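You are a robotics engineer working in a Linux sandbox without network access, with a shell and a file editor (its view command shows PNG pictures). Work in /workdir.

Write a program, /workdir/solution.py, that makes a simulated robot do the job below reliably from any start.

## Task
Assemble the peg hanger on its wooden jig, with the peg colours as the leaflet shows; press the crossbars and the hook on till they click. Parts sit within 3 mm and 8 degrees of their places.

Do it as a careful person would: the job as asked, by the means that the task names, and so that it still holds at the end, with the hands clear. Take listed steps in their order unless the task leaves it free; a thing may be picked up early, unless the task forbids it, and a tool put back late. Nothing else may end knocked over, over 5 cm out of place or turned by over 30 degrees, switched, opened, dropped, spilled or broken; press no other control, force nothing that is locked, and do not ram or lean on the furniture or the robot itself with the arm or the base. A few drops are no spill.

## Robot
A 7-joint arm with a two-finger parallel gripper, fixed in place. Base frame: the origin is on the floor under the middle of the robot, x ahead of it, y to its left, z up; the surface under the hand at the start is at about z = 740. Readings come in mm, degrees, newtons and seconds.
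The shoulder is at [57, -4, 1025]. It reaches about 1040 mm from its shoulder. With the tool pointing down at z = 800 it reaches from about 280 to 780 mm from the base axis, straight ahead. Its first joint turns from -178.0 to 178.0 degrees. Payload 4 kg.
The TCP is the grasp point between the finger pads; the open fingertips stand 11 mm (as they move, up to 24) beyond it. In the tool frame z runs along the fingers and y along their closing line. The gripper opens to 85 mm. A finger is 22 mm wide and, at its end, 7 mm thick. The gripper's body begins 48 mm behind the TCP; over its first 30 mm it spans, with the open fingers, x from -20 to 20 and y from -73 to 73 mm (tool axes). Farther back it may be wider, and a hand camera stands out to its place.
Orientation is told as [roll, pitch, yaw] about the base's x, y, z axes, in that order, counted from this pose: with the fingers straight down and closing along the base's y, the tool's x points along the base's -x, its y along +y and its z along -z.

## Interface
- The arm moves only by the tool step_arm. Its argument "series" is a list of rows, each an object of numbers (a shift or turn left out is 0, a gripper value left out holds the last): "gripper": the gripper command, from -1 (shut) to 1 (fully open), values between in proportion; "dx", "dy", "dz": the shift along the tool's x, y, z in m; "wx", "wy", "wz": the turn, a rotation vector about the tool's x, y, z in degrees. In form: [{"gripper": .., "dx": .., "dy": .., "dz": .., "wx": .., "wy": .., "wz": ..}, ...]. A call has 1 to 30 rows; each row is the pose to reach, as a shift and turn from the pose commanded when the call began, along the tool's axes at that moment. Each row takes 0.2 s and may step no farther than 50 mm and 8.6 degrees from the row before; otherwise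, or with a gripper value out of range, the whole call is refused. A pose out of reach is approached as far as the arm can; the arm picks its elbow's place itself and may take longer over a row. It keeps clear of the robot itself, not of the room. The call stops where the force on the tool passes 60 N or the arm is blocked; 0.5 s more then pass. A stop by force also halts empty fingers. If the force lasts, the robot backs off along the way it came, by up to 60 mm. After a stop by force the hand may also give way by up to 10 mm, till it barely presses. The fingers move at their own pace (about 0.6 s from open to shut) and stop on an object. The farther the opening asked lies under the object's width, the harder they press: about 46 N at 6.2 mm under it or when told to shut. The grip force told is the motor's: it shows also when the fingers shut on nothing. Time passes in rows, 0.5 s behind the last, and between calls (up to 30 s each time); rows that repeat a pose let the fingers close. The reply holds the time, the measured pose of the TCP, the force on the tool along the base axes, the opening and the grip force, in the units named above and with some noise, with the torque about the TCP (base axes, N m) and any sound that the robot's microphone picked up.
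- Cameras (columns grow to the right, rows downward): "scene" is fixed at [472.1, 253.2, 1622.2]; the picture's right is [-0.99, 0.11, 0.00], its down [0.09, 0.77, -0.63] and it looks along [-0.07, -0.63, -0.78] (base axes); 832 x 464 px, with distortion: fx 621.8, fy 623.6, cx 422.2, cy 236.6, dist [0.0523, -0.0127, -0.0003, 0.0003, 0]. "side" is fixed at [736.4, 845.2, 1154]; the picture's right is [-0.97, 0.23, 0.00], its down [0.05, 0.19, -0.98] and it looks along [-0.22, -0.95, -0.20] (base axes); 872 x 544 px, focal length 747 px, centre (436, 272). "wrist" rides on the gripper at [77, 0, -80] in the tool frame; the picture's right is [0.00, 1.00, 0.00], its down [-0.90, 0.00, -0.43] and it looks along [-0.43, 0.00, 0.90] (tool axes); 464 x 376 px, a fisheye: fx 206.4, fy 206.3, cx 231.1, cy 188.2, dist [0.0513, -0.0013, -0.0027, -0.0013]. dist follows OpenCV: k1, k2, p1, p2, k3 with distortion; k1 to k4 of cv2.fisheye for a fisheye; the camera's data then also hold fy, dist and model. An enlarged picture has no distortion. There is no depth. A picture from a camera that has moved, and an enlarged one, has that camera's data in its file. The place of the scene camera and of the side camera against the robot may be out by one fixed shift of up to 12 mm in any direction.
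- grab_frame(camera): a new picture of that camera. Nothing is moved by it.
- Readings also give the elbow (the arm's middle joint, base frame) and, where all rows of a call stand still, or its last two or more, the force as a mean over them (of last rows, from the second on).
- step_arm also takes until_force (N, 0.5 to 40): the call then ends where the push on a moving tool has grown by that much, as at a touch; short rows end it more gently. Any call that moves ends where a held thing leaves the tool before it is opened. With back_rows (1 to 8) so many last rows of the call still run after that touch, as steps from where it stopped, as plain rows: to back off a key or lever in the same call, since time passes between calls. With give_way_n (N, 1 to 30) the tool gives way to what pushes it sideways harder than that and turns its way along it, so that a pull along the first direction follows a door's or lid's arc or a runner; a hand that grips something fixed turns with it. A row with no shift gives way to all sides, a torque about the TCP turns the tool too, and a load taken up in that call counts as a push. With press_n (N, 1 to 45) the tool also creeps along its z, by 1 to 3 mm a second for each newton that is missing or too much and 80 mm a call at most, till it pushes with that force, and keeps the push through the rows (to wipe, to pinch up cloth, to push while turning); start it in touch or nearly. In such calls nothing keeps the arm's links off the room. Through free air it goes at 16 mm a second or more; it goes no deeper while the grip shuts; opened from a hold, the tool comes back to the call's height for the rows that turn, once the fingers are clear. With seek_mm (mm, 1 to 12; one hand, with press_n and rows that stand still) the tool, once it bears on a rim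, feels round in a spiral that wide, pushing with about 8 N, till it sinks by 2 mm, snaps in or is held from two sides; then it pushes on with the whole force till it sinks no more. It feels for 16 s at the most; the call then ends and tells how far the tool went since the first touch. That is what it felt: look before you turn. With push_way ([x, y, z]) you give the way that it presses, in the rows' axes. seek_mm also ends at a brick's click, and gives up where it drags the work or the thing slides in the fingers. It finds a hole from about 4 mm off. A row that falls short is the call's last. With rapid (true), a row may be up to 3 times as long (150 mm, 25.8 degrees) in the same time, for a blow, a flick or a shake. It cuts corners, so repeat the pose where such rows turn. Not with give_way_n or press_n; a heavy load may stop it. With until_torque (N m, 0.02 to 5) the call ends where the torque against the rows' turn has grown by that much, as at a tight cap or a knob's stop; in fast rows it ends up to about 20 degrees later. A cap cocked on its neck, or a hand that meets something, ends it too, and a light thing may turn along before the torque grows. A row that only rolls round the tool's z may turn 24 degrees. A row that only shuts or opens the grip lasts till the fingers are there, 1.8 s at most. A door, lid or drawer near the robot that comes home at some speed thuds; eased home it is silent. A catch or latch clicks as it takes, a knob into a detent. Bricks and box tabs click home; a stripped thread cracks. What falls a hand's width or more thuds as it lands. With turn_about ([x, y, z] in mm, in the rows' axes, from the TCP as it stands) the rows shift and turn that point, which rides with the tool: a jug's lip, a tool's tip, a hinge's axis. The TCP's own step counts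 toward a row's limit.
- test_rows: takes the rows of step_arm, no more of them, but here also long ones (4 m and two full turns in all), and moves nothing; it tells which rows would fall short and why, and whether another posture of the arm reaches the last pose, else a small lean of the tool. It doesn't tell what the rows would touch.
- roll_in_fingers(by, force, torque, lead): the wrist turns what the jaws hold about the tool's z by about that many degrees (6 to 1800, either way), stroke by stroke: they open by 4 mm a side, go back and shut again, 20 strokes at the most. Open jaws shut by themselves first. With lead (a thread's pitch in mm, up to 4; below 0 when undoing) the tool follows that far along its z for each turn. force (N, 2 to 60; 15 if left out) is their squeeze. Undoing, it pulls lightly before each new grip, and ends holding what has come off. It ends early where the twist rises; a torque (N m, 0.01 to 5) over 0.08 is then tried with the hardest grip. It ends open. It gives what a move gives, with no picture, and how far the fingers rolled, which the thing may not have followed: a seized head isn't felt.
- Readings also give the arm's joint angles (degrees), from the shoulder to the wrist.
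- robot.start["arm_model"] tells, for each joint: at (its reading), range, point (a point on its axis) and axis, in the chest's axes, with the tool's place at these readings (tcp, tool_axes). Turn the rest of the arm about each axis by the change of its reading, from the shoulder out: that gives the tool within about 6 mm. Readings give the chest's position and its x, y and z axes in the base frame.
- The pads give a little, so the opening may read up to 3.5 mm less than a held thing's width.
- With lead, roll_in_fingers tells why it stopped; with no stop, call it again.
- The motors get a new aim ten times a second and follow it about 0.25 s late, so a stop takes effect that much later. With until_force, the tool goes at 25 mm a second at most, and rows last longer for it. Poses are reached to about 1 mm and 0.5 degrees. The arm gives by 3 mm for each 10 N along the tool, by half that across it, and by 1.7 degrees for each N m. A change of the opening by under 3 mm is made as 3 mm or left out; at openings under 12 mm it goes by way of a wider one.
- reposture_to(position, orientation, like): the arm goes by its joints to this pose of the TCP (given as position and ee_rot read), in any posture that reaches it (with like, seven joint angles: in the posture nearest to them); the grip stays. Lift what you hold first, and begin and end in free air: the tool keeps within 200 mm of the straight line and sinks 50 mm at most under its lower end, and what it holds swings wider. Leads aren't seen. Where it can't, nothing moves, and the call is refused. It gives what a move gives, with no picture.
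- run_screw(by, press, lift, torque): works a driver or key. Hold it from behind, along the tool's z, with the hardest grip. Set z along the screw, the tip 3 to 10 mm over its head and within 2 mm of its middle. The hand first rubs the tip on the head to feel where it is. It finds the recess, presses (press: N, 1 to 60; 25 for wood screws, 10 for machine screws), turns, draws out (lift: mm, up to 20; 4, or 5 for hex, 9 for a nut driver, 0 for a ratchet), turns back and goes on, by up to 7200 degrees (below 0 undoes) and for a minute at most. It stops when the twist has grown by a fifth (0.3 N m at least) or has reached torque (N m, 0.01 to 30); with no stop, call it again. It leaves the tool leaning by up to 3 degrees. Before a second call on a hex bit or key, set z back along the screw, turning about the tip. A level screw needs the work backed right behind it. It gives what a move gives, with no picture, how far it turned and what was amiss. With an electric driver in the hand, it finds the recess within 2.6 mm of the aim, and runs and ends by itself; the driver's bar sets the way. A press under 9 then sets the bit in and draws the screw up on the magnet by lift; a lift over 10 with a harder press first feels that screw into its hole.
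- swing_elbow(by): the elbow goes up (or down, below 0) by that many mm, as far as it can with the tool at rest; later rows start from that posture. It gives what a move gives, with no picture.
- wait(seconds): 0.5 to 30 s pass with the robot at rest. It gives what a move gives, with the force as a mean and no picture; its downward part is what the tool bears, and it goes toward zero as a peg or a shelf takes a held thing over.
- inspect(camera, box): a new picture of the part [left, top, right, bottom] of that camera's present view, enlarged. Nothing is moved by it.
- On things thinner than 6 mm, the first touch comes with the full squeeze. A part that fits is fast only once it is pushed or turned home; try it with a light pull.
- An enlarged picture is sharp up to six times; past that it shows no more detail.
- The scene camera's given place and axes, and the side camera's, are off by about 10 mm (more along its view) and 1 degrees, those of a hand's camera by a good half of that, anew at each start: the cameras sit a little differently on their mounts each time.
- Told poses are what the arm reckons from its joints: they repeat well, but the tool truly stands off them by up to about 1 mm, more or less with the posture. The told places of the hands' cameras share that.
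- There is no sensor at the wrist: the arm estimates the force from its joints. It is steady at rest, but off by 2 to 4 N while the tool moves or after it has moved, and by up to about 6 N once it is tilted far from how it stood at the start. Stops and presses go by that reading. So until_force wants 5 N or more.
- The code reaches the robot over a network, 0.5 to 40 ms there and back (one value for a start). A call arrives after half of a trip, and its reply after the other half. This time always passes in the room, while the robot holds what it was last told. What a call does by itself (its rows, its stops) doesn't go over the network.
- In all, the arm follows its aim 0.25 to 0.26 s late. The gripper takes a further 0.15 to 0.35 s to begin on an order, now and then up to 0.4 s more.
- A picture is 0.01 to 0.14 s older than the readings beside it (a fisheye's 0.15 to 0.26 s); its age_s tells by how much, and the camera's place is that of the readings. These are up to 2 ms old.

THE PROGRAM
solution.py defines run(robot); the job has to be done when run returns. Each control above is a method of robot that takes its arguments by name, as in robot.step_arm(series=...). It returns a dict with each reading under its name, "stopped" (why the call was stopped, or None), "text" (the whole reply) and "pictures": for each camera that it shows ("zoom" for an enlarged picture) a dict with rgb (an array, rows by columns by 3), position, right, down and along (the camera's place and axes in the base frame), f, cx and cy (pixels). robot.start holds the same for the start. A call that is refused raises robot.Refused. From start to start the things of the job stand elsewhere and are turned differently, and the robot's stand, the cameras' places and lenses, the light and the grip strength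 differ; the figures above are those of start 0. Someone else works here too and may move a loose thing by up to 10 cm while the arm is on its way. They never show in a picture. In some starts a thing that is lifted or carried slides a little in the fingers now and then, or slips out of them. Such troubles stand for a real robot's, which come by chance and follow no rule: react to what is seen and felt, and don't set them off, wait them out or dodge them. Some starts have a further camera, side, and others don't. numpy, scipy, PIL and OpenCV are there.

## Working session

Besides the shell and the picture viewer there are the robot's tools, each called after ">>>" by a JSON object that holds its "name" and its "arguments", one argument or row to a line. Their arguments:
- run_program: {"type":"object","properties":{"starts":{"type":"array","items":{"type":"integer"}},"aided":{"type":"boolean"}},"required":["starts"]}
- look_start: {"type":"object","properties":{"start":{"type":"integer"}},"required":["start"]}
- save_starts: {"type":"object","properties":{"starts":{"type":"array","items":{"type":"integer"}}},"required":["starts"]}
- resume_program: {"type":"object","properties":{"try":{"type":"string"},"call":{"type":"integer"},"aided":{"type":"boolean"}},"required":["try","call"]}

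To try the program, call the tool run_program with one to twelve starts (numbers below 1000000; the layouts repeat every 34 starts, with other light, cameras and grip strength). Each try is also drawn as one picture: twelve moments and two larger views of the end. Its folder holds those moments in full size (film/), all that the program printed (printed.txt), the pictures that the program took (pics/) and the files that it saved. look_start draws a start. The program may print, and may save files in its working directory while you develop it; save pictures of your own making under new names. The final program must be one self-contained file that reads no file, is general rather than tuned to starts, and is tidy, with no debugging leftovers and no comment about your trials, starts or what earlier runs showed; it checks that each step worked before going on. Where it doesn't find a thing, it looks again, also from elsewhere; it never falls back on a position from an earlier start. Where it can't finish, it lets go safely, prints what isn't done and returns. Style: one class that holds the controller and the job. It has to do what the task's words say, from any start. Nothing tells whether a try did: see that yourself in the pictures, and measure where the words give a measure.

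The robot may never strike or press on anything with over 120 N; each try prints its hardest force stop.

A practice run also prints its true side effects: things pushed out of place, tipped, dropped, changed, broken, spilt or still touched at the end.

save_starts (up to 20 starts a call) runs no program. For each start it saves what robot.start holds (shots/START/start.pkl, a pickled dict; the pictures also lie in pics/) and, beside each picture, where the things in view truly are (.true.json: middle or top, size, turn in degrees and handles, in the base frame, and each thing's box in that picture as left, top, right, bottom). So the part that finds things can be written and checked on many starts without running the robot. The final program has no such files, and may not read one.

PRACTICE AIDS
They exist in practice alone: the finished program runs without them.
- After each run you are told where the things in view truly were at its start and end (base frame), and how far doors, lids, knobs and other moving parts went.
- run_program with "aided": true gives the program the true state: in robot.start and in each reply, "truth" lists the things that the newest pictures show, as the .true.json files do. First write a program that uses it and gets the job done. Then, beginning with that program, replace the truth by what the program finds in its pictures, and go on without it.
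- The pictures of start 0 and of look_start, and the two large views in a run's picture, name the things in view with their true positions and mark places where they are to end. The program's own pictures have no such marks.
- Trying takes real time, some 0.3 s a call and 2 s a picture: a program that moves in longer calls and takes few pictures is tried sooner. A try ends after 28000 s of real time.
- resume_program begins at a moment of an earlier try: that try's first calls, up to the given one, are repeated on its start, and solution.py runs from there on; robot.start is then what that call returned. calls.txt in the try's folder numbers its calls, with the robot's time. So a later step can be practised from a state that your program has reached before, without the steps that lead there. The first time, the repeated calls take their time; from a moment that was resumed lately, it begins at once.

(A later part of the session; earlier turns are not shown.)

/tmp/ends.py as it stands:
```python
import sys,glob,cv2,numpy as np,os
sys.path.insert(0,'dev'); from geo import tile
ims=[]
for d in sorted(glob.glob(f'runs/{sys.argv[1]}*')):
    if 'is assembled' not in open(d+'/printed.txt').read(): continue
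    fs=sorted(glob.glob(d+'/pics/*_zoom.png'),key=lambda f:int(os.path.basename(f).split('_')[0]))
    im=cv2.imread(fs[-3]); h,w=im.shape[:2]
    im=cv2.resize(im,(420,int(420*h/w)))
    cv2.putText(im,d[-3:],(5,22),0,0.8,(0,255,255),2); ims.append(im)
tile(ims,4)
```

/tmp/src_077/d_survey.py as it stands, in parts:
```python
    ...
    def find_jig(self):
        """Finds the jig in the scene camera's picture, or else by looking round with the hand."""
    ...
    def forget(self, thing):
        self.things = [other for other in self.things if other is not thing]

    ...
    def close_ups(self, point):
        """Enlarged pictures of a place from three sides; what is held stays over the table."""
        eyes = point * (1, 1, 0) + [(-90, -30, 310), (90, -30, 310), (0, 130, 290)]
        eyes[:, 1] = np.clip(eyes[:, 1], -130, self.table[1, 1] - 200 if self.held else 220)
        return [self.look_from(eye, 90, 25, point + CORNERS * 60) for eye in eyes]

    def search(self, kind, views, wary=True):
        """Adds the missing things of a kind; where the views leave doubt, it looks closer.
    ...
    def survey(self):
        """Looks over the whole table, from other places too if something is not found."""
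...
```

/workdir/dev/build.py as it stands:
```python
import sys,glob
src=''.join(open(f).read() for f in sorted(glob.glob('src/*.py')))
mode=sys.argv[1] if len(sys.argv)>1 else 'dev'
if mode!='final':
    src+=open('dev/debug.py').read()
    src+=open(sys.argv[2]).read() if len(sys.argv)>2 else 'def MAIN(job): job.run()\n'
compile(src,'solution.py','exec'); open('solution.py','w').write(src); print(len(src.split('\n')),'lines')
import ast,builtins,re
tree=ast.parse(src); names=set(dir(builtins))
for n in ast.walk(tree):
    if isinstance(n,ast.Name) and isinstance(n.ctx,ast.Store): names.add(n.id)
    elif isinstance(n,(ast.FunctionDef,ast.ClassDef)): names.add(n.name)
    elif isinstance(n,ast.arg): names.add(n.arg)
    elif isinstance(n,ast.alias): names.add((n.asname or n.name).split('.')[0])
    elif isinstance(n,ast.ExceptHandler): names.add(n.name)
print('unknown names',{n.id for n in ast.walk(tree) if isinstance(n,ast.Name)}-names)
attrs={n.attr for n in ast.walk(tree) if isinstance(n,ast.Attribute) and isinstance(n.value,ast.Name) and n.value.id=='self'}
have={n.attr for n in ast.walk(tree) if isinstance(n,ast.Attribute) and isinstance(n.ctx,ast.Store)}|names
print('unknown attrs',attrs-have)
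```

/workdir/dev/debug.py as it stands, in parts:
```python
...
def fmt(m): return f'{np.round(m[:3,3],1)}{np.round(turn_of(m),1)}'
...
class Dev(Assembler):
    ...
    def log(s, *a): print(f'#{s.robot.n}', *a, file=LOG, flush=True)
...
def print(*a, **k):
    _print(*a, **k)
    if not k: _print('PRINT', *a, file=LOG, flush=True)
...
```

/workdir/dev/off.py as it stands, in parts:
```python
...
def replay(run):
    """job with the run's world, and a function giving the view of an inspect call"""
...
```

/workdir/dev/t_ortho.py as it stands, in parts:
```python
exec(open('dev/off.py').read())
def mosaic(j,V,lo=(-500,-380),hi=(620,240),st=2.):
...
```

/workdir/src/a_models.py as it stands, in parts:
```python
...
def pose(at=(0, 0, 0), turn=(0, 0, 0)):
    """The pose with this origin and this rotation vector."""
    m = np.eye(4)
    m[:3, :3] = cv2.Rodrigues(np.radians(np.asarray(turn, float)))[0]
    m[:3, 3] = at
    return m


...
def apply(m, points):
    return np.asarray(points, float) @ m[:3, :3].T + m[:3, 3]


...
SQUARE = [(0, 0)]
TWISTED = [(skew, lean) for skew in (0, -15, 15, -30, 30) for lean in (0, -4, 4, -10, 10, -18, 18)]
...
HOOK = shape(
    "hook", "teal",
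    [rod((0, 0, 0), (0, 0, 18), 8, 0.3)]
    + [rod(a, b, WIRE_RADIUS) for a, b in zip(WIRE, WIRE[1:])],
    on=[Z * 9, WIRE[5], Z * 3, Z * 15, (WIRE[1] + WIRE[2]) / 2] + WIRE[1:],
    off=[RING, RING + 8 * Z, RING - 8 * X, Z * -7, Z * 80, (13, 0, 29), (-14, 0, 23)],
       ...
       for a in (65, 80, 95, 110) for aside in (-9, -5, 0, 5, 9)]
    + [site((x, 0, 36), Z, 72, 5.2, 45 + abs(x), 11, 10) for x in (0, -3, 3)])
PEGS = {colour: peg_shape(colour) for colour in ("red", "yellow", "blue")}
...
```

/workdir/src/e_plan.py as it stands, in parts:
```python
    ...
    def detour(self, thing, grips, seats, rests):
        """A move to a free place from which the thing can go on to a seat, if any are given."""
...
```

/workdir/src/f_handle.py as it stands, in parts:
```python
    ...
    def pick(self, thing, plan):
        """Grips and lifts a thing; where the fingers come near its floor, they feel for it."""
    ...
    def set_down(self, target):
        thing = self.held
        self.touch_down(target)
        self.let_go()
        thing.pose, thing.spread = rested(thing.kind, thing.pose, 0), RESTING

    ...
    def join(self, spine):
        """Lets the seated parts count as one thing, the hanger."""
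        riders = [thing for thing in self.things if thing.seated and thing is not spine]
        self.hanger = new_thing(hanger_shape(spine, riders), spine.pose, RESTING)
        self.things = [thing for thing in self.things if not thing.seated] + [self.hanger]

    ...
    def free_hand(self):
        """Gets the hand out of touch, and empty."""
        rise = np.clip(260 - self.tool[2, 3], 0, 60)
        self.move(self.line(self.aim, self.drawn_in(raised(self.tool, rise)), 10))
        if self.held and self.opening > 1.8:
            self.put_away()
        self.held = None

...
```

```bash
cd /workdir && python - <<'E'
import glob,re
for r in sorted(glob.glob('runs/084_*')):
    L=open(r+'/log.txt').read().split('\n'); segs=[]; cur=None
    for l in L:
        if 'INSERT' in l: cur=[l]; segs.append(cur)
        elif cur is not None:
            cur.append(l)
            if ' in at ' in l or 'PRINT' in l: cur=None
    out=[]
    for s in segs:
        if 'peg' not in s[0]: continue
        nf=sum(' fit' in l and 'peg v1' in l for l in s); st=sum('stopped' in l for l in s)
        m=re.search(r'in at \[(.*?)\]',s[-1])
        out.append(f'{nf}/{st}'+(':'+','.join(m[1].split()[:2]) if m else '!'))
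    print(r[5:],' '.join(out))
E
for s in 486 504 492 463; do echo == $s; grep -B3 -A1 "PRINT" runs/084_start$s/log.txt | cut -c1-170 | head -24; done
```

```text
084_start409 2/0:-0.5,-0.1 2/0:0.3,0.2 2/0:-0.6,0.2 2/0:0.2,-0.3 2/0:-0,0 2/0:0.3,0.2 2/0:-0.2,0.5 2/0:0.5,-0.6 2/0:0.3,-0.2 2/0:0.3,0.2 2/0:0.2,-0.3 2/0:0,0.2
084_start448 2/0:-0.4,-0.8 2/0:0.1,0.1 2/0:-0.3,-0.3 2/0:0.4,0.1 2/0:0.2,-0.4 2/0:-0.3,0.5 2/0:0.3,0.1 2/0:-0,0.1 2/0:-0,-0.4 2/0:-0.3,-0.4 2/0:-0.2,-0.2 2/0:-0.4,-0.4
084_start463 2/1:-0.2,0.6 2/0:-0,0.2 2/0:0.9,-0 2/0:0.2,-0.2 2/1:-0.5,-0.4 2/0:-0.2,0 2/0:0,-0.2 2/0:0.1,0.1 2/1:0.3,0.7 2/0:1,0.8 2/0:-0.1,0.4 2/0:-0.4,0.2
084_start485 2/0:-0.1,-0 2/0:-0.3,0.4 2/0:0.1,0.3 2/0:-0.7,-0.6 2/0:0.2,-0.9 2/0:0.5,-0.8 2/0:0.2,-0.4 2/0:-0.1,-0.3 2/0:-0.5,-0 2/0:-0.3,-0 2/0:0.3,0.2 2/0:-0.4,-0.4
084_start486 2/0:-0.3,-0.4 2/0:-0.5,0.4 2/0:0.3,-0.3 2/0:0.2,-0.1 2/0:-0.4,-0.1 2/0:0.2,-0.3 2/0:-0.3,-0.2 2/0:-0.2,0.2 2/0:0.4,-0.1 2/0:-0.3,-0.6 2/0:0.2,-0.5 2/0:-0.3,-0.4
084_start488 2/0:-0.3,0.1 2/0:-0,-0.2 2/0:0.3,0.4 2/0:-0,0.1 2/0:-0.2,0.3 2/0:0.3,-0.2 2/0:-0.6,0.1 2/0:-0.1,0.1 2/0:-0.7,-0.9 2/0:-0.1,0.1 2/0:-0.2,0.3 2/0:-0,-0.5
084_start491 2/0:-0.1,-0.3 2/0:-0.1,-0.3 2/0:0.9,0.3 2/0:-0.7,-0.3 2/0:-0.2,-0.1 2/0:0,-0.2 2/0:-0.3,-0.4 2/0:-0.2,-0.5 2/0:0.1,-0.3 2/0:0.4,-0.4 2/0:-0.1,0.3 2/0:0.3,-0.5
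084_start492 2/1:-0.3,-0.4 2/0:-0.6,0.3 2/0:0.4,-0 2/0:0.3,-0.6 2/1:-0.7,-0.3 2/0:-0.5,-0.1 2/0:-0.1,-0.5 2/0:-0.5,-0.3 2/0:0,0.1 2/0:0,-0.1 2/1:1,-0.1 2/0:-0.5,0.6
084_start495 2/0:-0.2,-0.3 2/0:-0.4,0 2/0:0.3,0.5 2/0:-0.1,-0.2 2/0:0.3,-0.1 2/0:-0.4,-0 2/0:-0,-0.6 2/0:0.4,-0 2/0:-0.2,-0.3 2/0:-0.2,0.1 2/0:0.3,0 2/0:0,-0.4
084_start503 2/0:0.1,-0.2 2/0:0.2,0.2 2/0:0.3,-0.5 2/0:0.2,0.3 2/1:-0.4,0.2 2/0:-0.1,0.1 2/0:-0.3,-0.1 2/0:0.4,0.2 2/1:0.2,-0.1 2/0:-0.2,-0.1 2/0:-0.5,0 2/0:-0.3,0.1
084_start504 2/1:-0.4,0.3 2/0:0.1,0.2 2/0:0,-0.4 2/0:0.2,0.1 2/1:-0.3,-0.5 2/0:0,0.4 2/0:0.3,0.1 2/0:0.1,-0.6 2/1:-0.4,0.3 2/0:-0.1,0.4 2/0:-0.2,-0.1 2/0:-0.3,-0.4
084_start508 2/1:-0,-0.2 2/0:0.3,0.1 2/0:-0.5,-0.7 2/0:0.1,-0.1 2/1:-0,-0.1 2/0:0.1,-0.1 2/0:-0.5,-0.3 2/0:-0.1,0.2 2/0:0.4,0.5 2/0:0.2,-0.2 2/0:-0,0.3 2/0:-0.1,0.3
== 486
#363 PICK hook [251.9 52.3 0][0 0 120.2] site [0 0 24] w 6 side 1 tilt 0 0 0 cost 0 -> [0 0 88][0 0 0]
#365  step27 g22 [252.1 52.4 113.2] psi 120 lean 0 err [0.2 0.1 -0.3] 0.1 F [0 -2 2] op 22.0  
#366  fit151 hook v1 sup 0.00 [251.9 52.3 0][0 0 120.2] d [0 0 0] [-0 -0 0]
PRINT the hook is not where it should be
#367  step8  [251.9 52.5 173.5] psi 120 lean 0 err [-0.2 0.1 0.3] 0.1 F [0 -1 2] op 22.0  
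--
#421 INSERT hook
#423  step27  [-4.2 0.3 159.9] psi 0 lean 20 err [-0.3 0.3 -0.4] 0.3 F [-1 -1 2] op 6.4  
#424  fit222 hook v1 sup 0.17 [-4 0.2 45.9][-0 -180 -0.4] d [-0.1 0.4 0.6] [-0 -0.1 -0]
PRINT the hook cannot be made out in the fingers
#425  step8  [-4.4 0.5 220.1] psi 0 lean 20 err [-0.2 0.2 0.2] 0.1 F [-1 -3 2] op 6.4  
--
#481  fit318 blue peg v3 sup 0.93 [-75.4 33 31.2][0.4 -0.5 -1.2] d [-0.6 -0.2 0.2] [0.4 -0.5 -1.2]
#481  fit319 blue peg v3 sup 0.83 [-75.8 68.5 31.9][0.9 -0.4 -1.5] d [-1.1 -0 0.9] [0.9 -0.4 -1.5]
#481  fit320 blue peg v3 sup 0.83 [-75.8 68.5 31.9][0.9 -0.4 -1.5] d [-1.1 -0 0.9] [0.9 -0.4 -1.5]
PRINT The hanger is assembled.
PRINT calls 481 cpu 120 clock 878.6
== 504
#52 PICK spine [329.5 -107.4 0][0 -0 95.5] site [0 0 5] w 16 side 1 tilt 20 0 0 cost 10 -> [0 0 70][0 0 0]
#54  step29 g26 [327.2 -82.8 93.8] psi 95 lean 20 err [0.2 -0.6 -0.3] 0.3 F [0 -2 1] op 24.8  
#55  fit64 spine v1 sup 0.00 [329.5 -107.4 0][0 -0 95.5] d [0 0 0] [-0 -0 0]
PRINT the spine is not where it should be
#56  step8  [327.2 -82.9 153.9] psi 95 lean 20 err [-0.1 -0.1 0.1] 0.0 F [0 0 -1] op 24.8  
--
#460  fit240 blue peg v3 sup 0.90 [-75.6 32.2 31.6][0.2 -0.3 0.7] d [-0.7 -0.9 0.6] [0.2 -0.3 0.7]
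#460  fit241 blue peg v3 sup 0.84 [-76.1 67.8 31.6][0.8 -0.3 -0.8] d [-1.2 -0.6 0.6] [0.8 -0.3 -0.8]
#460  fit242 blue peg v3 sup 0.84 [-76.1 67.8 31.6][0.8 -0.3 -0.8] d [-1.2 -0.6 0.6] [0.8 -0.3 -0.8]
PRINT The hanger is assembled.
PRINT calls 460 cpu 126 clock 866.7
== 492
#39 PICK spine [320.9 -9.9 -0][-0 0 94.5] site [0 0 5] w 16 side 1 tilt 4 0 0 cost 3 -> [0 0 70][0 0 0]
#40  step13 g26 [320.4 -2.7 95.9] psi 95 lean 4 err [0.1 0.7 -0.7] 0.1 F [-1 -1 0] op 25.9  
#41  fit63 spine v1 sup 0.00 [320.9 -9.9 -0][-0 0 94.5] d [0 0 0] [-0 -0 0]
PRINT the spine is not where it should be
#42  step8  [320.1 -2.6 155.9] psi 95 lean 4 err [-0.3 0.1 -0] 0.0 F [-1 -2 0] op 25.9  
--
#418  fit238 blue peg v3 sup 0.98 [-75.1 33 32][0.1 -0.5 -0.5] d [-0.5 -0 1] [0.1 -0.5 -0.5]
#418  fit239 blue peg v3 sup 0.88 [-75.8 68.9 32][1 -0.1 -0.4] d [-0.8 0.4 1] [1 -0.1 -0.4]
#418  fit240 blue peg v3 sup 0.88 [-75.8 68.9 32][1 -0.1 -0.4] d [-0.8 0.4 1] [1 -0.1 -0.4]
PRINT The hanger is assembled.
PRINT calls 418 cpu 75 clock 759.7
== 463
#51 PICK spine [326.5 -78.5 -0][0 0 80.6] site [25 0 5] w 16 side 1 tilt 20 0 0 cost 16 -> [0 0 70][0 0 0]
#52  step9 g26 [334.9 -28.9 94.3] psi 81 lean 20 err [0.2 -0.2 0.2] 0.2 F [0 0 1] op 24.6  
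#53  fit64 spine v1 sup 0.00 [326.5 -78.5 -0][0 0 80.6] d [0 0 0] [0 -0 -0]
PRINT the spine is not where it should be
#54  step9  [334.3 -28.6 154.5] psi 81 lean 20 err [-0.6 0.3 0.2] 0.1 F [-1 -1 0] op 24.6  
--
#432  step7  [252 71.7 83.3] psi 120 lean 0 err [0.3 -0.8 -0.2] 0.1 F [-2 -2 0] op 6.2  
#432 INSERT hook
#433  step23  [184.9 53.1 159] psi 88 lean 0 err [185.1 53.1 -0.1] 88.1 F [0 0 2] op 0.0 stopped in row 7: the held thing left the too ['stopped in row 7: the held thing 
PRINT the arm was stopped on its way (stopped in row 7: the held thing left the tool; the commanded pose is now the measured one)
#434  step9  [185 53.1 219.1] psi 88 lean 0 err [0.1 0 0.1] 0.0 F [0 -1 1] op 0.0  
--
#508  fit311 blue peg v3 sup 0.92 [-74.8 33.4 31.9][-0.1 -0.2 -0.4] d [0.1 0.4 0.9] [-0.1 -0.2 -0.4]
#508  fit312 blue peg v3 sup 0.87 [-74.1 69.3 32.4][1.1 -0.2 -2.1] d [0.7 0.7 1.4] [1.1 -0.2 -2.1]
#508  fit313 blue peg v3 sup 0.87 [-74.1 69.3 32.4][1.1 -0.2 -2.1] d [0.7 0.7 1.4] [1.1 -0.2 -2.1]
PRINT The hanger is assembled.
PRINT calls 508 cpu 111 clock 945.9
```

```bash
cd /workdir && python - <<'E'
import glob,re
for r in sorted(glob.glob('runs/084_*')):
    L=open(r+'/log.txt').read().split('\n')
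    for k,l in enumerate(L):
        if 'PICK' in l: pk=l
        if 'INSERT' in l and 'peg' in l:
            s=L[k:k+9]
            if any('stopped' in x for x in s[:6]):
                print(r[9:],re.search('side.*cost',pk)[0],[re.search(r'sup.*',x)[0] for x in s if 'peg v1' in x])
E
python /tmp/ends.py 084
```

```text
start463 side -1 tilt 10 0 0 cost ['sup 0.88 [1.5 0.2 74.3][127.5 -127 -0.1] d [-0.6 0.4 2.1] [-0.2 -0 0.2]', 'sup 0.84 [2.2 0.2 72.3][-127.6 126.9 -0.1] d [0 -0 0] [-0 -0.2 0.1]']
start463 side -1 tilt 4 0 0 cost ['sup 0.92 [0.2 -0.6 73.9][-126.9 126.9 0.7] d [-0.7 -0.1 2.1] [0.6 -0.3 -0]', 'sup 0.96 [1.4 -0.1 72][-127.3 126.9 0.4] d [0.1 -0 0] [0 -0.1 0.2]']
start463 side -1 tilt 4 0 0 cost ['sup 0.86 [0.1 0.1 72.8][-127.2 126.8 -0.2] d [-1 0.1 1.3] [0.3 -0.4 0.2]', 'sup 0.89 [1.3 -0.2 71.5][-127.4 126.8 0.3] d [0.1 -0.1 0] [-0 -0.1 0.1]']
start492 side -1 tilt 4 0 0 cost ['sup 0.87 [-0.3 -0.2 73.8][-127.7 126.4 -0] d [-0.5 0.1 1.9] [0 -0.2 0.6]', 'sup 0.61 [0.5 -0.1 71.8][-128.2 125.7 -0] d [-0 0 0] [0.1 -0.1 0.5]']
start492 side -1 tilt 4 0 0 cost ['sup 0.92 [0.3 -0.2 76.8][-127.9 126.1 0.3] d [0.3 0.1 5.2] [0.3 -0.1 0.8]', 'sup 0.69 [1.1 0.5 75.8][128.4 -126 -0.1] d [0.1 0.1 0] [0.1 -0.1 0.3]']
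start492 side -1 tilt 0 0 0 cost ['sup 0.89 [0.2 -0 72.8][-179.9 0.1 -0.3] d [0.3 0.1 2] [0 -0.4 -0.1]', 'sup 0.89 [0.7 0.3 72.9][179.9 -0.1 -0.3] d [-0 0.1 0] [0 -0.1 -0]']
start503 side -1 tilt 4 0 0 cost ['sup 0.87 [-0.2 0.2 73.8][-127.1 127.2 -0.4] d [-0.3 0.2 2] [-0.1 -0.3 -0]', 'sup 0.83 [0.2 0.3 72.9][-127.1 127.2 -0.4] d [0 0 0] [0.1 -0.1 -0]']
start503 side -1 tilt 4 0 0 cost ['sup 0.87 [-0.4 -0.3 73.8][-127 127.2 0] d [-0.8 -0.1 1.7] [0.1 -0.1 -0.1]', 'sup 0.83 [0.9 0.1 72.4][126.9 -127.3 -0.3] d [0 -0 0] [0 -0.1 -0.1]']
start504 side -1 tilt 4 0 0 cost ['sup 0.92 [-0.2 0.1 73.4][-127.1 127.1 -0] d [-0.6 0.2 2.2] [0.2 -0.2 -0]', 'sup 0.96 [1.2 -0.2 71.4][-127.2 127.1 0.5] d [0.1 -0 0] [-0 -0.1 0.1]']
start504 side -1 tilt 10 0 0 cost ['sup 0.88 [1.5 0.2 74.5][-127.2 127.3 0.1] d [-0.5 0.1 2.1] [0.3 -0.1 -0]', 'sup 0.90 [2.2 0.1 72.3][-127.2 127.2 -0] d [0 -0 0] [0 -0.1 0.1]']
start504 side -1 tilt 10 0 0 cost ['sup 0.93 [1.5 -0.3 74.1][-127.3 126.9 0.3] d [-0.7 -0.2 1.3] [0.5 -0.2 0.2]', 'sup 0.89 [1.9 0.5 72.8][127.5 -126.9 0.6] d [0.1 -0.1 0] [-0 -0.1 0.1]']
start508 side -1 tilt 4 0 0 cost ['sup 0.77 [0.3 -0.6 73.4][-127.6 126.3 1.1] d [-0.6 -0.1 1.5] [0.7 -0.1 0.6]', 'sup 0.82 [0.7 0.3 72][-127.7 126.6 0.1] d [0 0.1 0] [0 -0.1 -0]']
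start508 side -1 tilt 10 0 0 cost ['sup 0.85 [2 -0 75.3][-127.7 126.1 -0] d [-0.3 0.3 2.9] [0.3 -0.4 0.7]', 'sup 0.93 [3.1 0.3 74.6][127.8 -126.6 -0.6] d [-0.2 0.1 0] [0 0.1 -0.1]']
```

View /workdir/v/a.png

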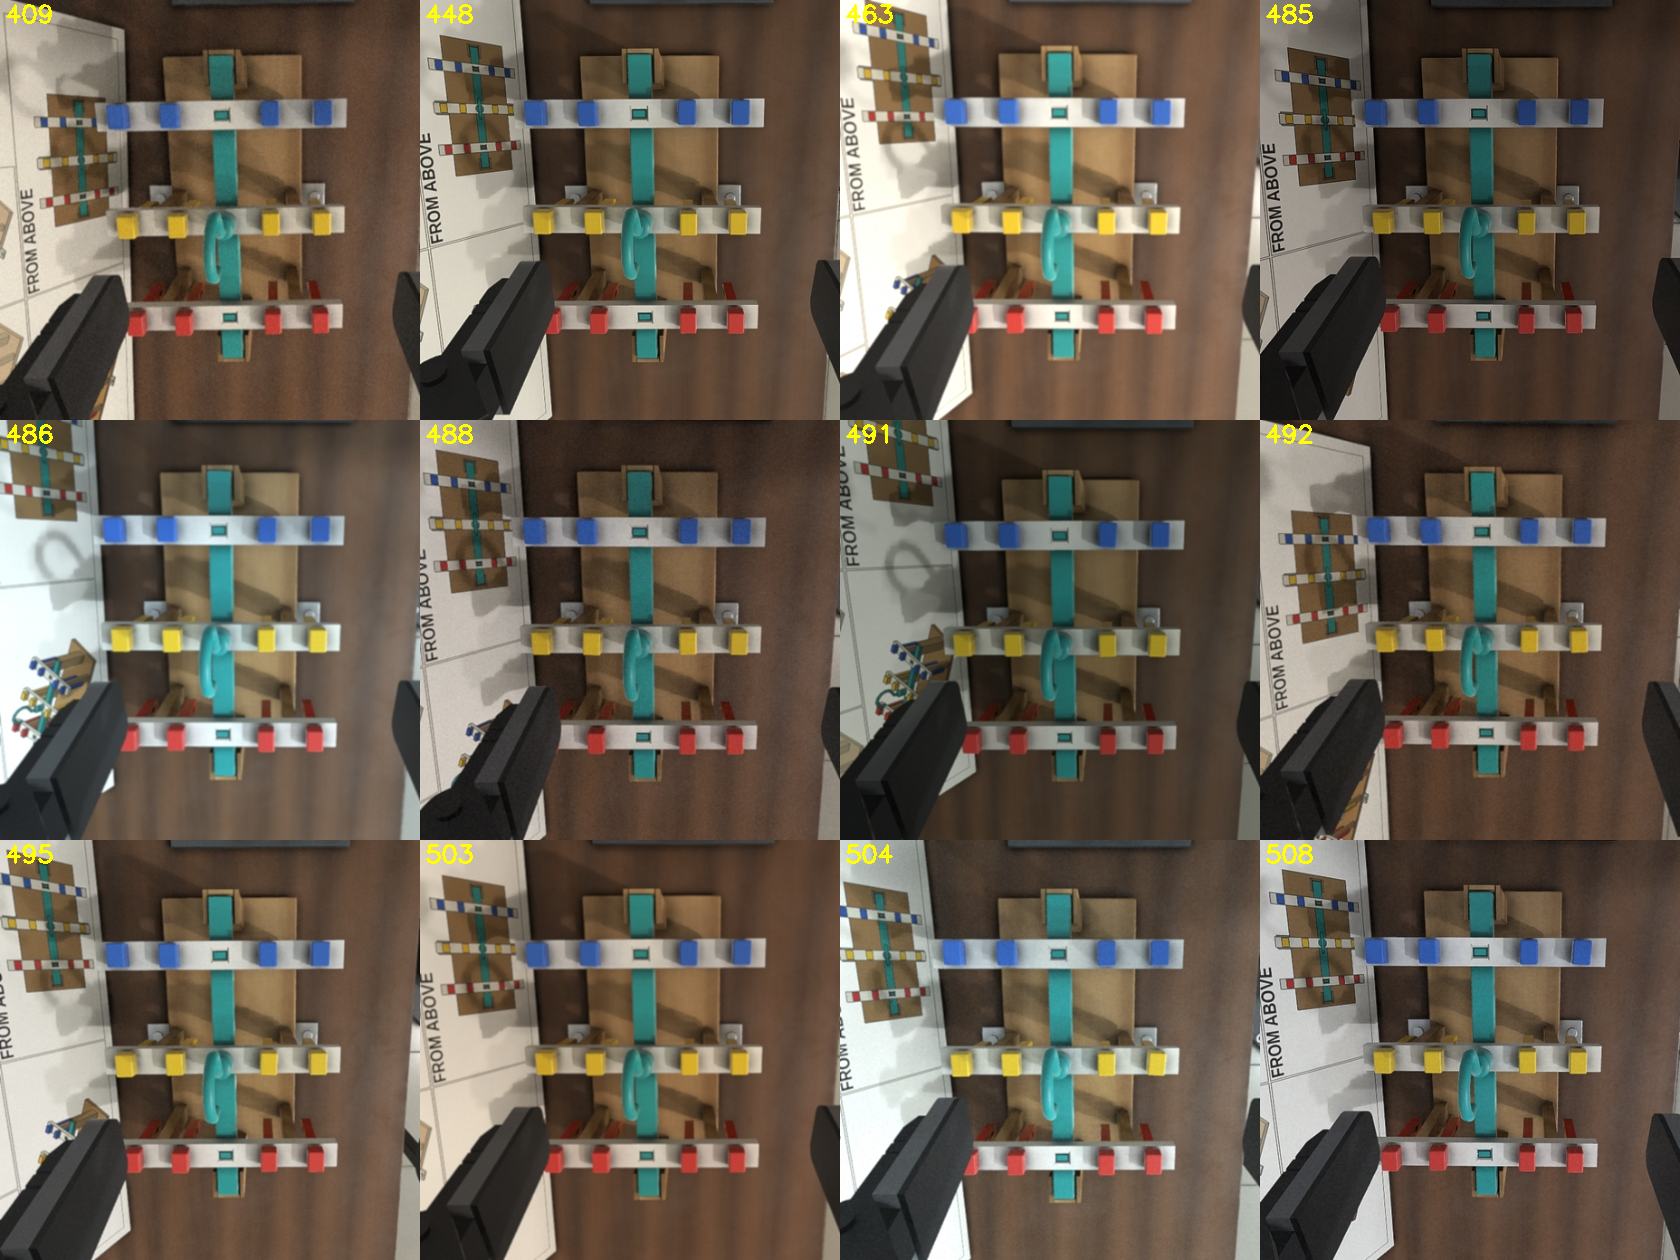

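```bash
cd /workdir && cat > /tmp/m_long.py <<'E'
def MAIN(job):
    job.find_jig(); job.survey()
    sites = HOOK.sites; HOOK.sites = [s for s in sites if s.width == 72]
    for k in range(3):
        hook = next(t for t in job.things if t.kind is HOOK)
        try:
            grips = job.grips(hook, hook.pose, SQUARE) or job.grips(hook, hook.pose, TWISTED)
            print('grips', len(grips), fmt(hook.pose))
            if not grips: break
            plan = job.detour(hook, grips, None, HOOK.rests[1:])
            job.pick(hook, plan); job.set_down(plan.target)
            want = hook.pose; job.forget(hook); job.search(HOOK, job.close_ups(apply(want, HOOK.middle)))
            print('off by', fmt(inv(want) @ job.things[-1].pose))
        except Trouble as t:
            print(t); job.free_hand(); job.survey()
E
python dev/build.py dev /tmp/m_long.py
```

```text
2057 lines
unknown names set()
unknown attrs set()
```

>>> {"name": "run_program", "arguments": {
  "starts": [412,422,410]
}}

```text
start 412: the program ran to its end; ended at 69 s after 43 calls; force stops 0; side effects: none; picture: runs/085_start412/film.png
truly, at the start (base frame, mm): hanger spine middle [803.0, -317.0, 754.0], turned 132.0 degrees; red peg middle [308.0, -590.0, 779.0], turned -135.0 degrees; red peg middle [308.0, -534.0, 779.0], turned -135.0 degrees; red peg middle [280.0, -675.0, 779.0], turned -135.0 degrees; red peg middle [280.0, -619.0, 779.0], turned -135.0 degrees; yellow peg middle [223.0, -619.0, 779.0], turned -135.0 degrees; yellow peg middle [364.0, -590.0, 779.0], turned -135.0 degrees; yellow peg middle [280.0, -562.0, 779.0], turned -135.0 degrees; yellow peg middle [308.0, -647.0, 779.0], turned -135.0 degrees; blue peg middle [336.0, -619.0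, 779.0], turned -135.0 degrees; blue peg middle [251.0, -590.0, 779.0], turned -135.0 degrees; blue peg middle [336.0, -562.0, 779.0], turned -135.0 degrees; blue peg middle [251.0, -647.0, 779.0], turned -135.0 degrees; white crossbar middle [411.0, -371.0, 744.0], turned -40.0 degrees; white crossbar middle [562.0, -308.0, 744.0], turned -134.0 degrees; white crossbar middle [609.0, -265.0, 744.0], turned -118.0 degrees
truly, at the end (base frame, mm): hanger spine middle [803.0, -317.0, 754.0], turned 132.0 degrees; red peg middle [308.0, -590.0, 779.0], turned -135.0 degrees; red peg middle [308.0, -534.0, 779.0], turned -135.0 degrees; red peg middle [280.0, -675.0, 779.0], turned -135.0 degrees; red peg middle [280.0, -619.0, 779.0], turned -135.0 degrees; yellow peg middle [223.0, -619.0, 779.0], turned -135.0 degrees; yellow peg middle [364.0, -590.0, 779.0], turned -135.0 degrees; yellow peg middle [280.0, -562.0, 779.0], turned -135.0 degrees; yellow peg middle [308.0, -647.0, 779.0], turned -135.0 degrees; blue peg middle [336.0, -619.0, 779.0], turned -135.0 degrees; blue peg middle [251.0, -590.0, 779.0], turned -135.0 degrees; blue peg middle [336.0, -562.0, 779.0], turned -135.0 degrees; blue peg middle [251.0, -647.0, 779.0], turned -135.0 degrees; white crossbar middle [411.0, -371.0, 744.0], turned -40.0 degrees; white crossbar middle [562.0, -308.0, 744.0], turned -134.0 degrees; white crossbar middle [609.0, -265.0, 744.0], turned -118.0 degrees
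grips 0 [-50.5 -101.3 8.2][-82.8 20.9 -17.4]
calls 43 cpu 12 clock 68.5

start 422: the program ran to its end; ended at 118 s after 59 calls; force stops 0; side effects: none; picture: runs/085_start422/film.png
truly, at the start (base frame, mm): hanger spine middle [646.0, -101.0, 754.0], turned 137.0 degrees; red peg middle [237.0, -449.0, 779.0], turned -135.0 degrees; red peg middle [237.0, -392.0, 779.0], turned -135.0 degrees; red peg middle [209.0, -534.0, 779.0], turned -135.0 degrees; red peg middle [209.0, -477.0, 779.0], turned -135.0 degrees; yellow peg middle [152.0, -477.0, 779.0], turned -135.0 degrees; yellow peg middle [293.0, -449.0, 779.0], turned -135.0 degrees; yellow peg middle [209.0, -421.0, 779.0], turned -135.0 degrees; yellow peg middle [237.0, -506.0, 779.0], turned -135.0 degrees; blue peg middle [265.0, -477.0, 779.0], turned -135.0 degrees; blue peg middle [180.0, -449.0, 779.0], turned -135.0 degrees; blue peg middle [265.0, -421.0, 779.0], turned -135.0 degrees; blue peg middle [180.0, -506.0, 779.0], turned -135.0 degrees; white crossbar middle [318.0, -291.0, 744.0], turned -22.0 degrees; white crossbar middle [549.0, -140.0, 744.0], turned -128.0 degrees; white crossbar middle [626.0, -131.0, 744.0], turned -135.0 degrees
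truly, at the end (base frame, mm): hanger spine middle [646.0, -101.0, 754.0], turned 137.0 degrees; red peg middle [237.0, -449.0, 779.0], turned -135.0 degrees; red peg middle [237.0, -392.0, 779.0], turned -135.0 degrees; red peg middle [209.0, -534.0, 779.0], turned -135.0 degrees; red peg middle [209.0, -477.0, 779.0], turned -135.0 degrees; yellow peg middle [152.0, -477.0, 779.0], turned -135.0 degrees; yellow peg middle [293.0, -449.0, 779.0], turned -135.0 degrees; yellow peg middle [209.0, -421.0, 779.0], turned -135.0 degrees; yellow peg middle [237.0, -506.0, 779.0], turned -135.0 degrees; blue peg middle [265.0, -477.0, 779.0], turned -135.0 degrees; blue peg middle [180.0, -449.0, 779.0], turned -135.0 degrees; blue peg middle [265.0, -421.0, 779.0], turned -135.0 degrees; blue peg middle [180.0, -506.0, 779.0], turned -135.0 degrees; white crossbar middle [318.0, -291.0, 744.0], turned -22.0 degrees; white crossbar middle [549.0, -140.0, 744.0], turned -128.0 degrees; white crossbar middle [626.0, -131.0, 744.0], turned -135.0 degrees
grips 5 [8.9 -81.3 9.5][-71.3 75.4 -69.1]
off by [-0.7 0 0.2][0 0.7 0.1]
grips 27 [172.6 8 9.5][-1.2 -132.2 121.2]
pick:1989 AttributeError("'NoneType' object has no attribute 'site'")
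calls 59 cpu 16 clock 117.9

start 410: the program ran to its end; ended at 105 s after 55 calls; force stops 0; side effects: none; picture: runs/085_start410/film.png
truly, at the start (base frame, mm): hanger spine middle [653.0, -160.0, 754.0], turned -18.0 degrees; red peg middle [237.0, -590.0, 779.0], turned -135.0 degrees; red peg middle [237.0, -534.0, 779.0], turned -135.0 degrees; red peg middle [209.0, -675.0, 779.0], turned -135.0 degrees; red peg middle [209.0, -619.0, 779.0], turned -135.0 degrees; yellow peg middle [152.0, -619.0, 779.0], turned -135.0 degrees; yellow peg middle [293.0, -590.0, 779.0], turned -135.0 degrees; yellow peg middle [209.0, -562.0, 779.0], turned -135.0 degrees; yellow peg middle [237.0, -647.0, 779.0], turned -135.0 degrees; blue peg middle [265.0, -619.0, 779.0], turned -135.0 degrees; blue peg middle [180.0, -590.0, 779.0], turned -135.0 degrees; blue peg middle [265.0, -562.0, 779.0], turned -135.0 degrees; blue peg middle [180.0, -647.0, 779.0], turned -135.0 degrees; white crossbar middle [441.0, -284.0, 744.0], turned -52.0 degrees; white crossbar middle [577.0, -321.0, 744.0], turned -136.0 degrees; white crossbar middle [602.0, -257.0, 744.0], turned -123.0 degrees
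truly, at the end (base frame, mm): hanger spine middle [653.0, -160.0, 754.0], turned -18.0 degrees; red peg middle [237.0, -590.0, 779.0], turned -135.0 degrees; red peg middle [237.0, -534.0, 779.0], turned -135.0 degrees; red peg middle [209.0, -675.0, 779.0], turned -135.0 degrees; red peg middle [209.0, -619.0, 779.0], turned -135.0 degrees; yellow peg middle [152.0, -619.0, 779.0], turned -135.0 degrees; yellow peg middle [293.0, -590.0, 779.0], turned -135.0 degrees; yellow peg middle [209.0, -562.0, 779.0], turned -135.0 degrees; yellow peg middle [237.0, -647.0, 779.0], turned -135.0 degrees; blue peg middle [265.0, -619.0, 779.0], turned -135.0 degrees; blue peg middle [180.0, -590.0, 779.0], turned -135.0 degrees; blue peg middle [265.0, -562.0, 779.0], turned -135.0 degrees; blue peg middle [180.0, -647.0, 779.0], turned -135.0 degrees; white crossbar middle [441.0, -284.0, 744.0], turned -52.0 degrees; white crossbar middle [577.0, -321.0, 744.0], turned -136.0 degrees; white crossbar middle [602.0, -257.0, 744.0], turned -123.0 degrees
grips 2 [-133.9 28.2 9.5][-16 -124.9 114.4]
off by [0.1 -0.1 0.7][0 0.6 0]
grips 30 [312.2 35.8 9.5][-95 0.4 -0.4]
pick:1989 AttributeError("'NoneType' object has no attribute 'site'")
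calls 55 cpu 16 clock 105.2
```

```bash
cd /workdir && sed -i 's/site((x, 0, 36), Z, 72, 5.2, 45/site((x, 0, 36), Z, 72, 4.7, 45/' src/a_models.py && cat > /tmp/t28.py <<'E'
exec(open('dev/off.py').read())
j,view,R=replay('085_start422'); h=next(t for t in j.things if t.kind is HOOK)
HOOK.sites=[s for s in HOOK.sites if s.width==72]
for m in (h.pose,pose((172.6,8,9.5),(-1.2,-132.2,121.2))):
    h.pose=m; G=j.grips(h,m,SQUARE); p=j.detour(h,G,None,HOOK.rests); print(len(G),p and (round(p.cost),p.tilt,p.target[:3,3].round(),p.target[:3,2].round(2)))
    p=j.detour(h,G,None,HOOK.rests[1:]); print(len(G),p and (round(p.cost),p.tilt,p.target[:3,3].round(),p.target[:3,2].round(2)))
E
python /tmp/t28.py; grep PICK runs/085_start4*/log.txt | cut -c1-200
```

```text
0 None
0 None
27 (64, 0, array([172.,   8.,  10.]), array([-0.  , -1.  , -0.09]))
27 (64, 0, array([172.,   8.,  10.]), array([-0.  , -1.  , -0.09]))
runs/085_start410/log.txt:#37 PICK hook [-133.9 28.2 9.5][-16 -124.9 114.4] site [-3 0 36] w 72 side -1 tilt -10 0 -4 cost 116 -> [312.1 36.1 9.5][-95 -0 -0]
runs/085_start422/log.txt:#39 PICK hook [8.9 -81.3 9.5][-71.3 75.4 -69.1] site [0 0 36] w 72 side 1 tilt 0 0 4 cost 80 -> [171.9 7.9 9.5][-0 -132.7 121.6]
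```

```bash
cd /workdir && python dev/build.py final && cp solution.py /tmp/final_086.py && rm -rf /tmp/src_086 && cp -r src /tmp/src_086 && awk 'length>100' solution.py; tail -8 solution.py
```

```text
1945 lines
unknown names set()
unknown attrs set()
            try:
                release()
            except (Trouble, self.robot.Refused) as trouble:
                print(trouble)


def run(robot):
    Assembler(robot).run()
```

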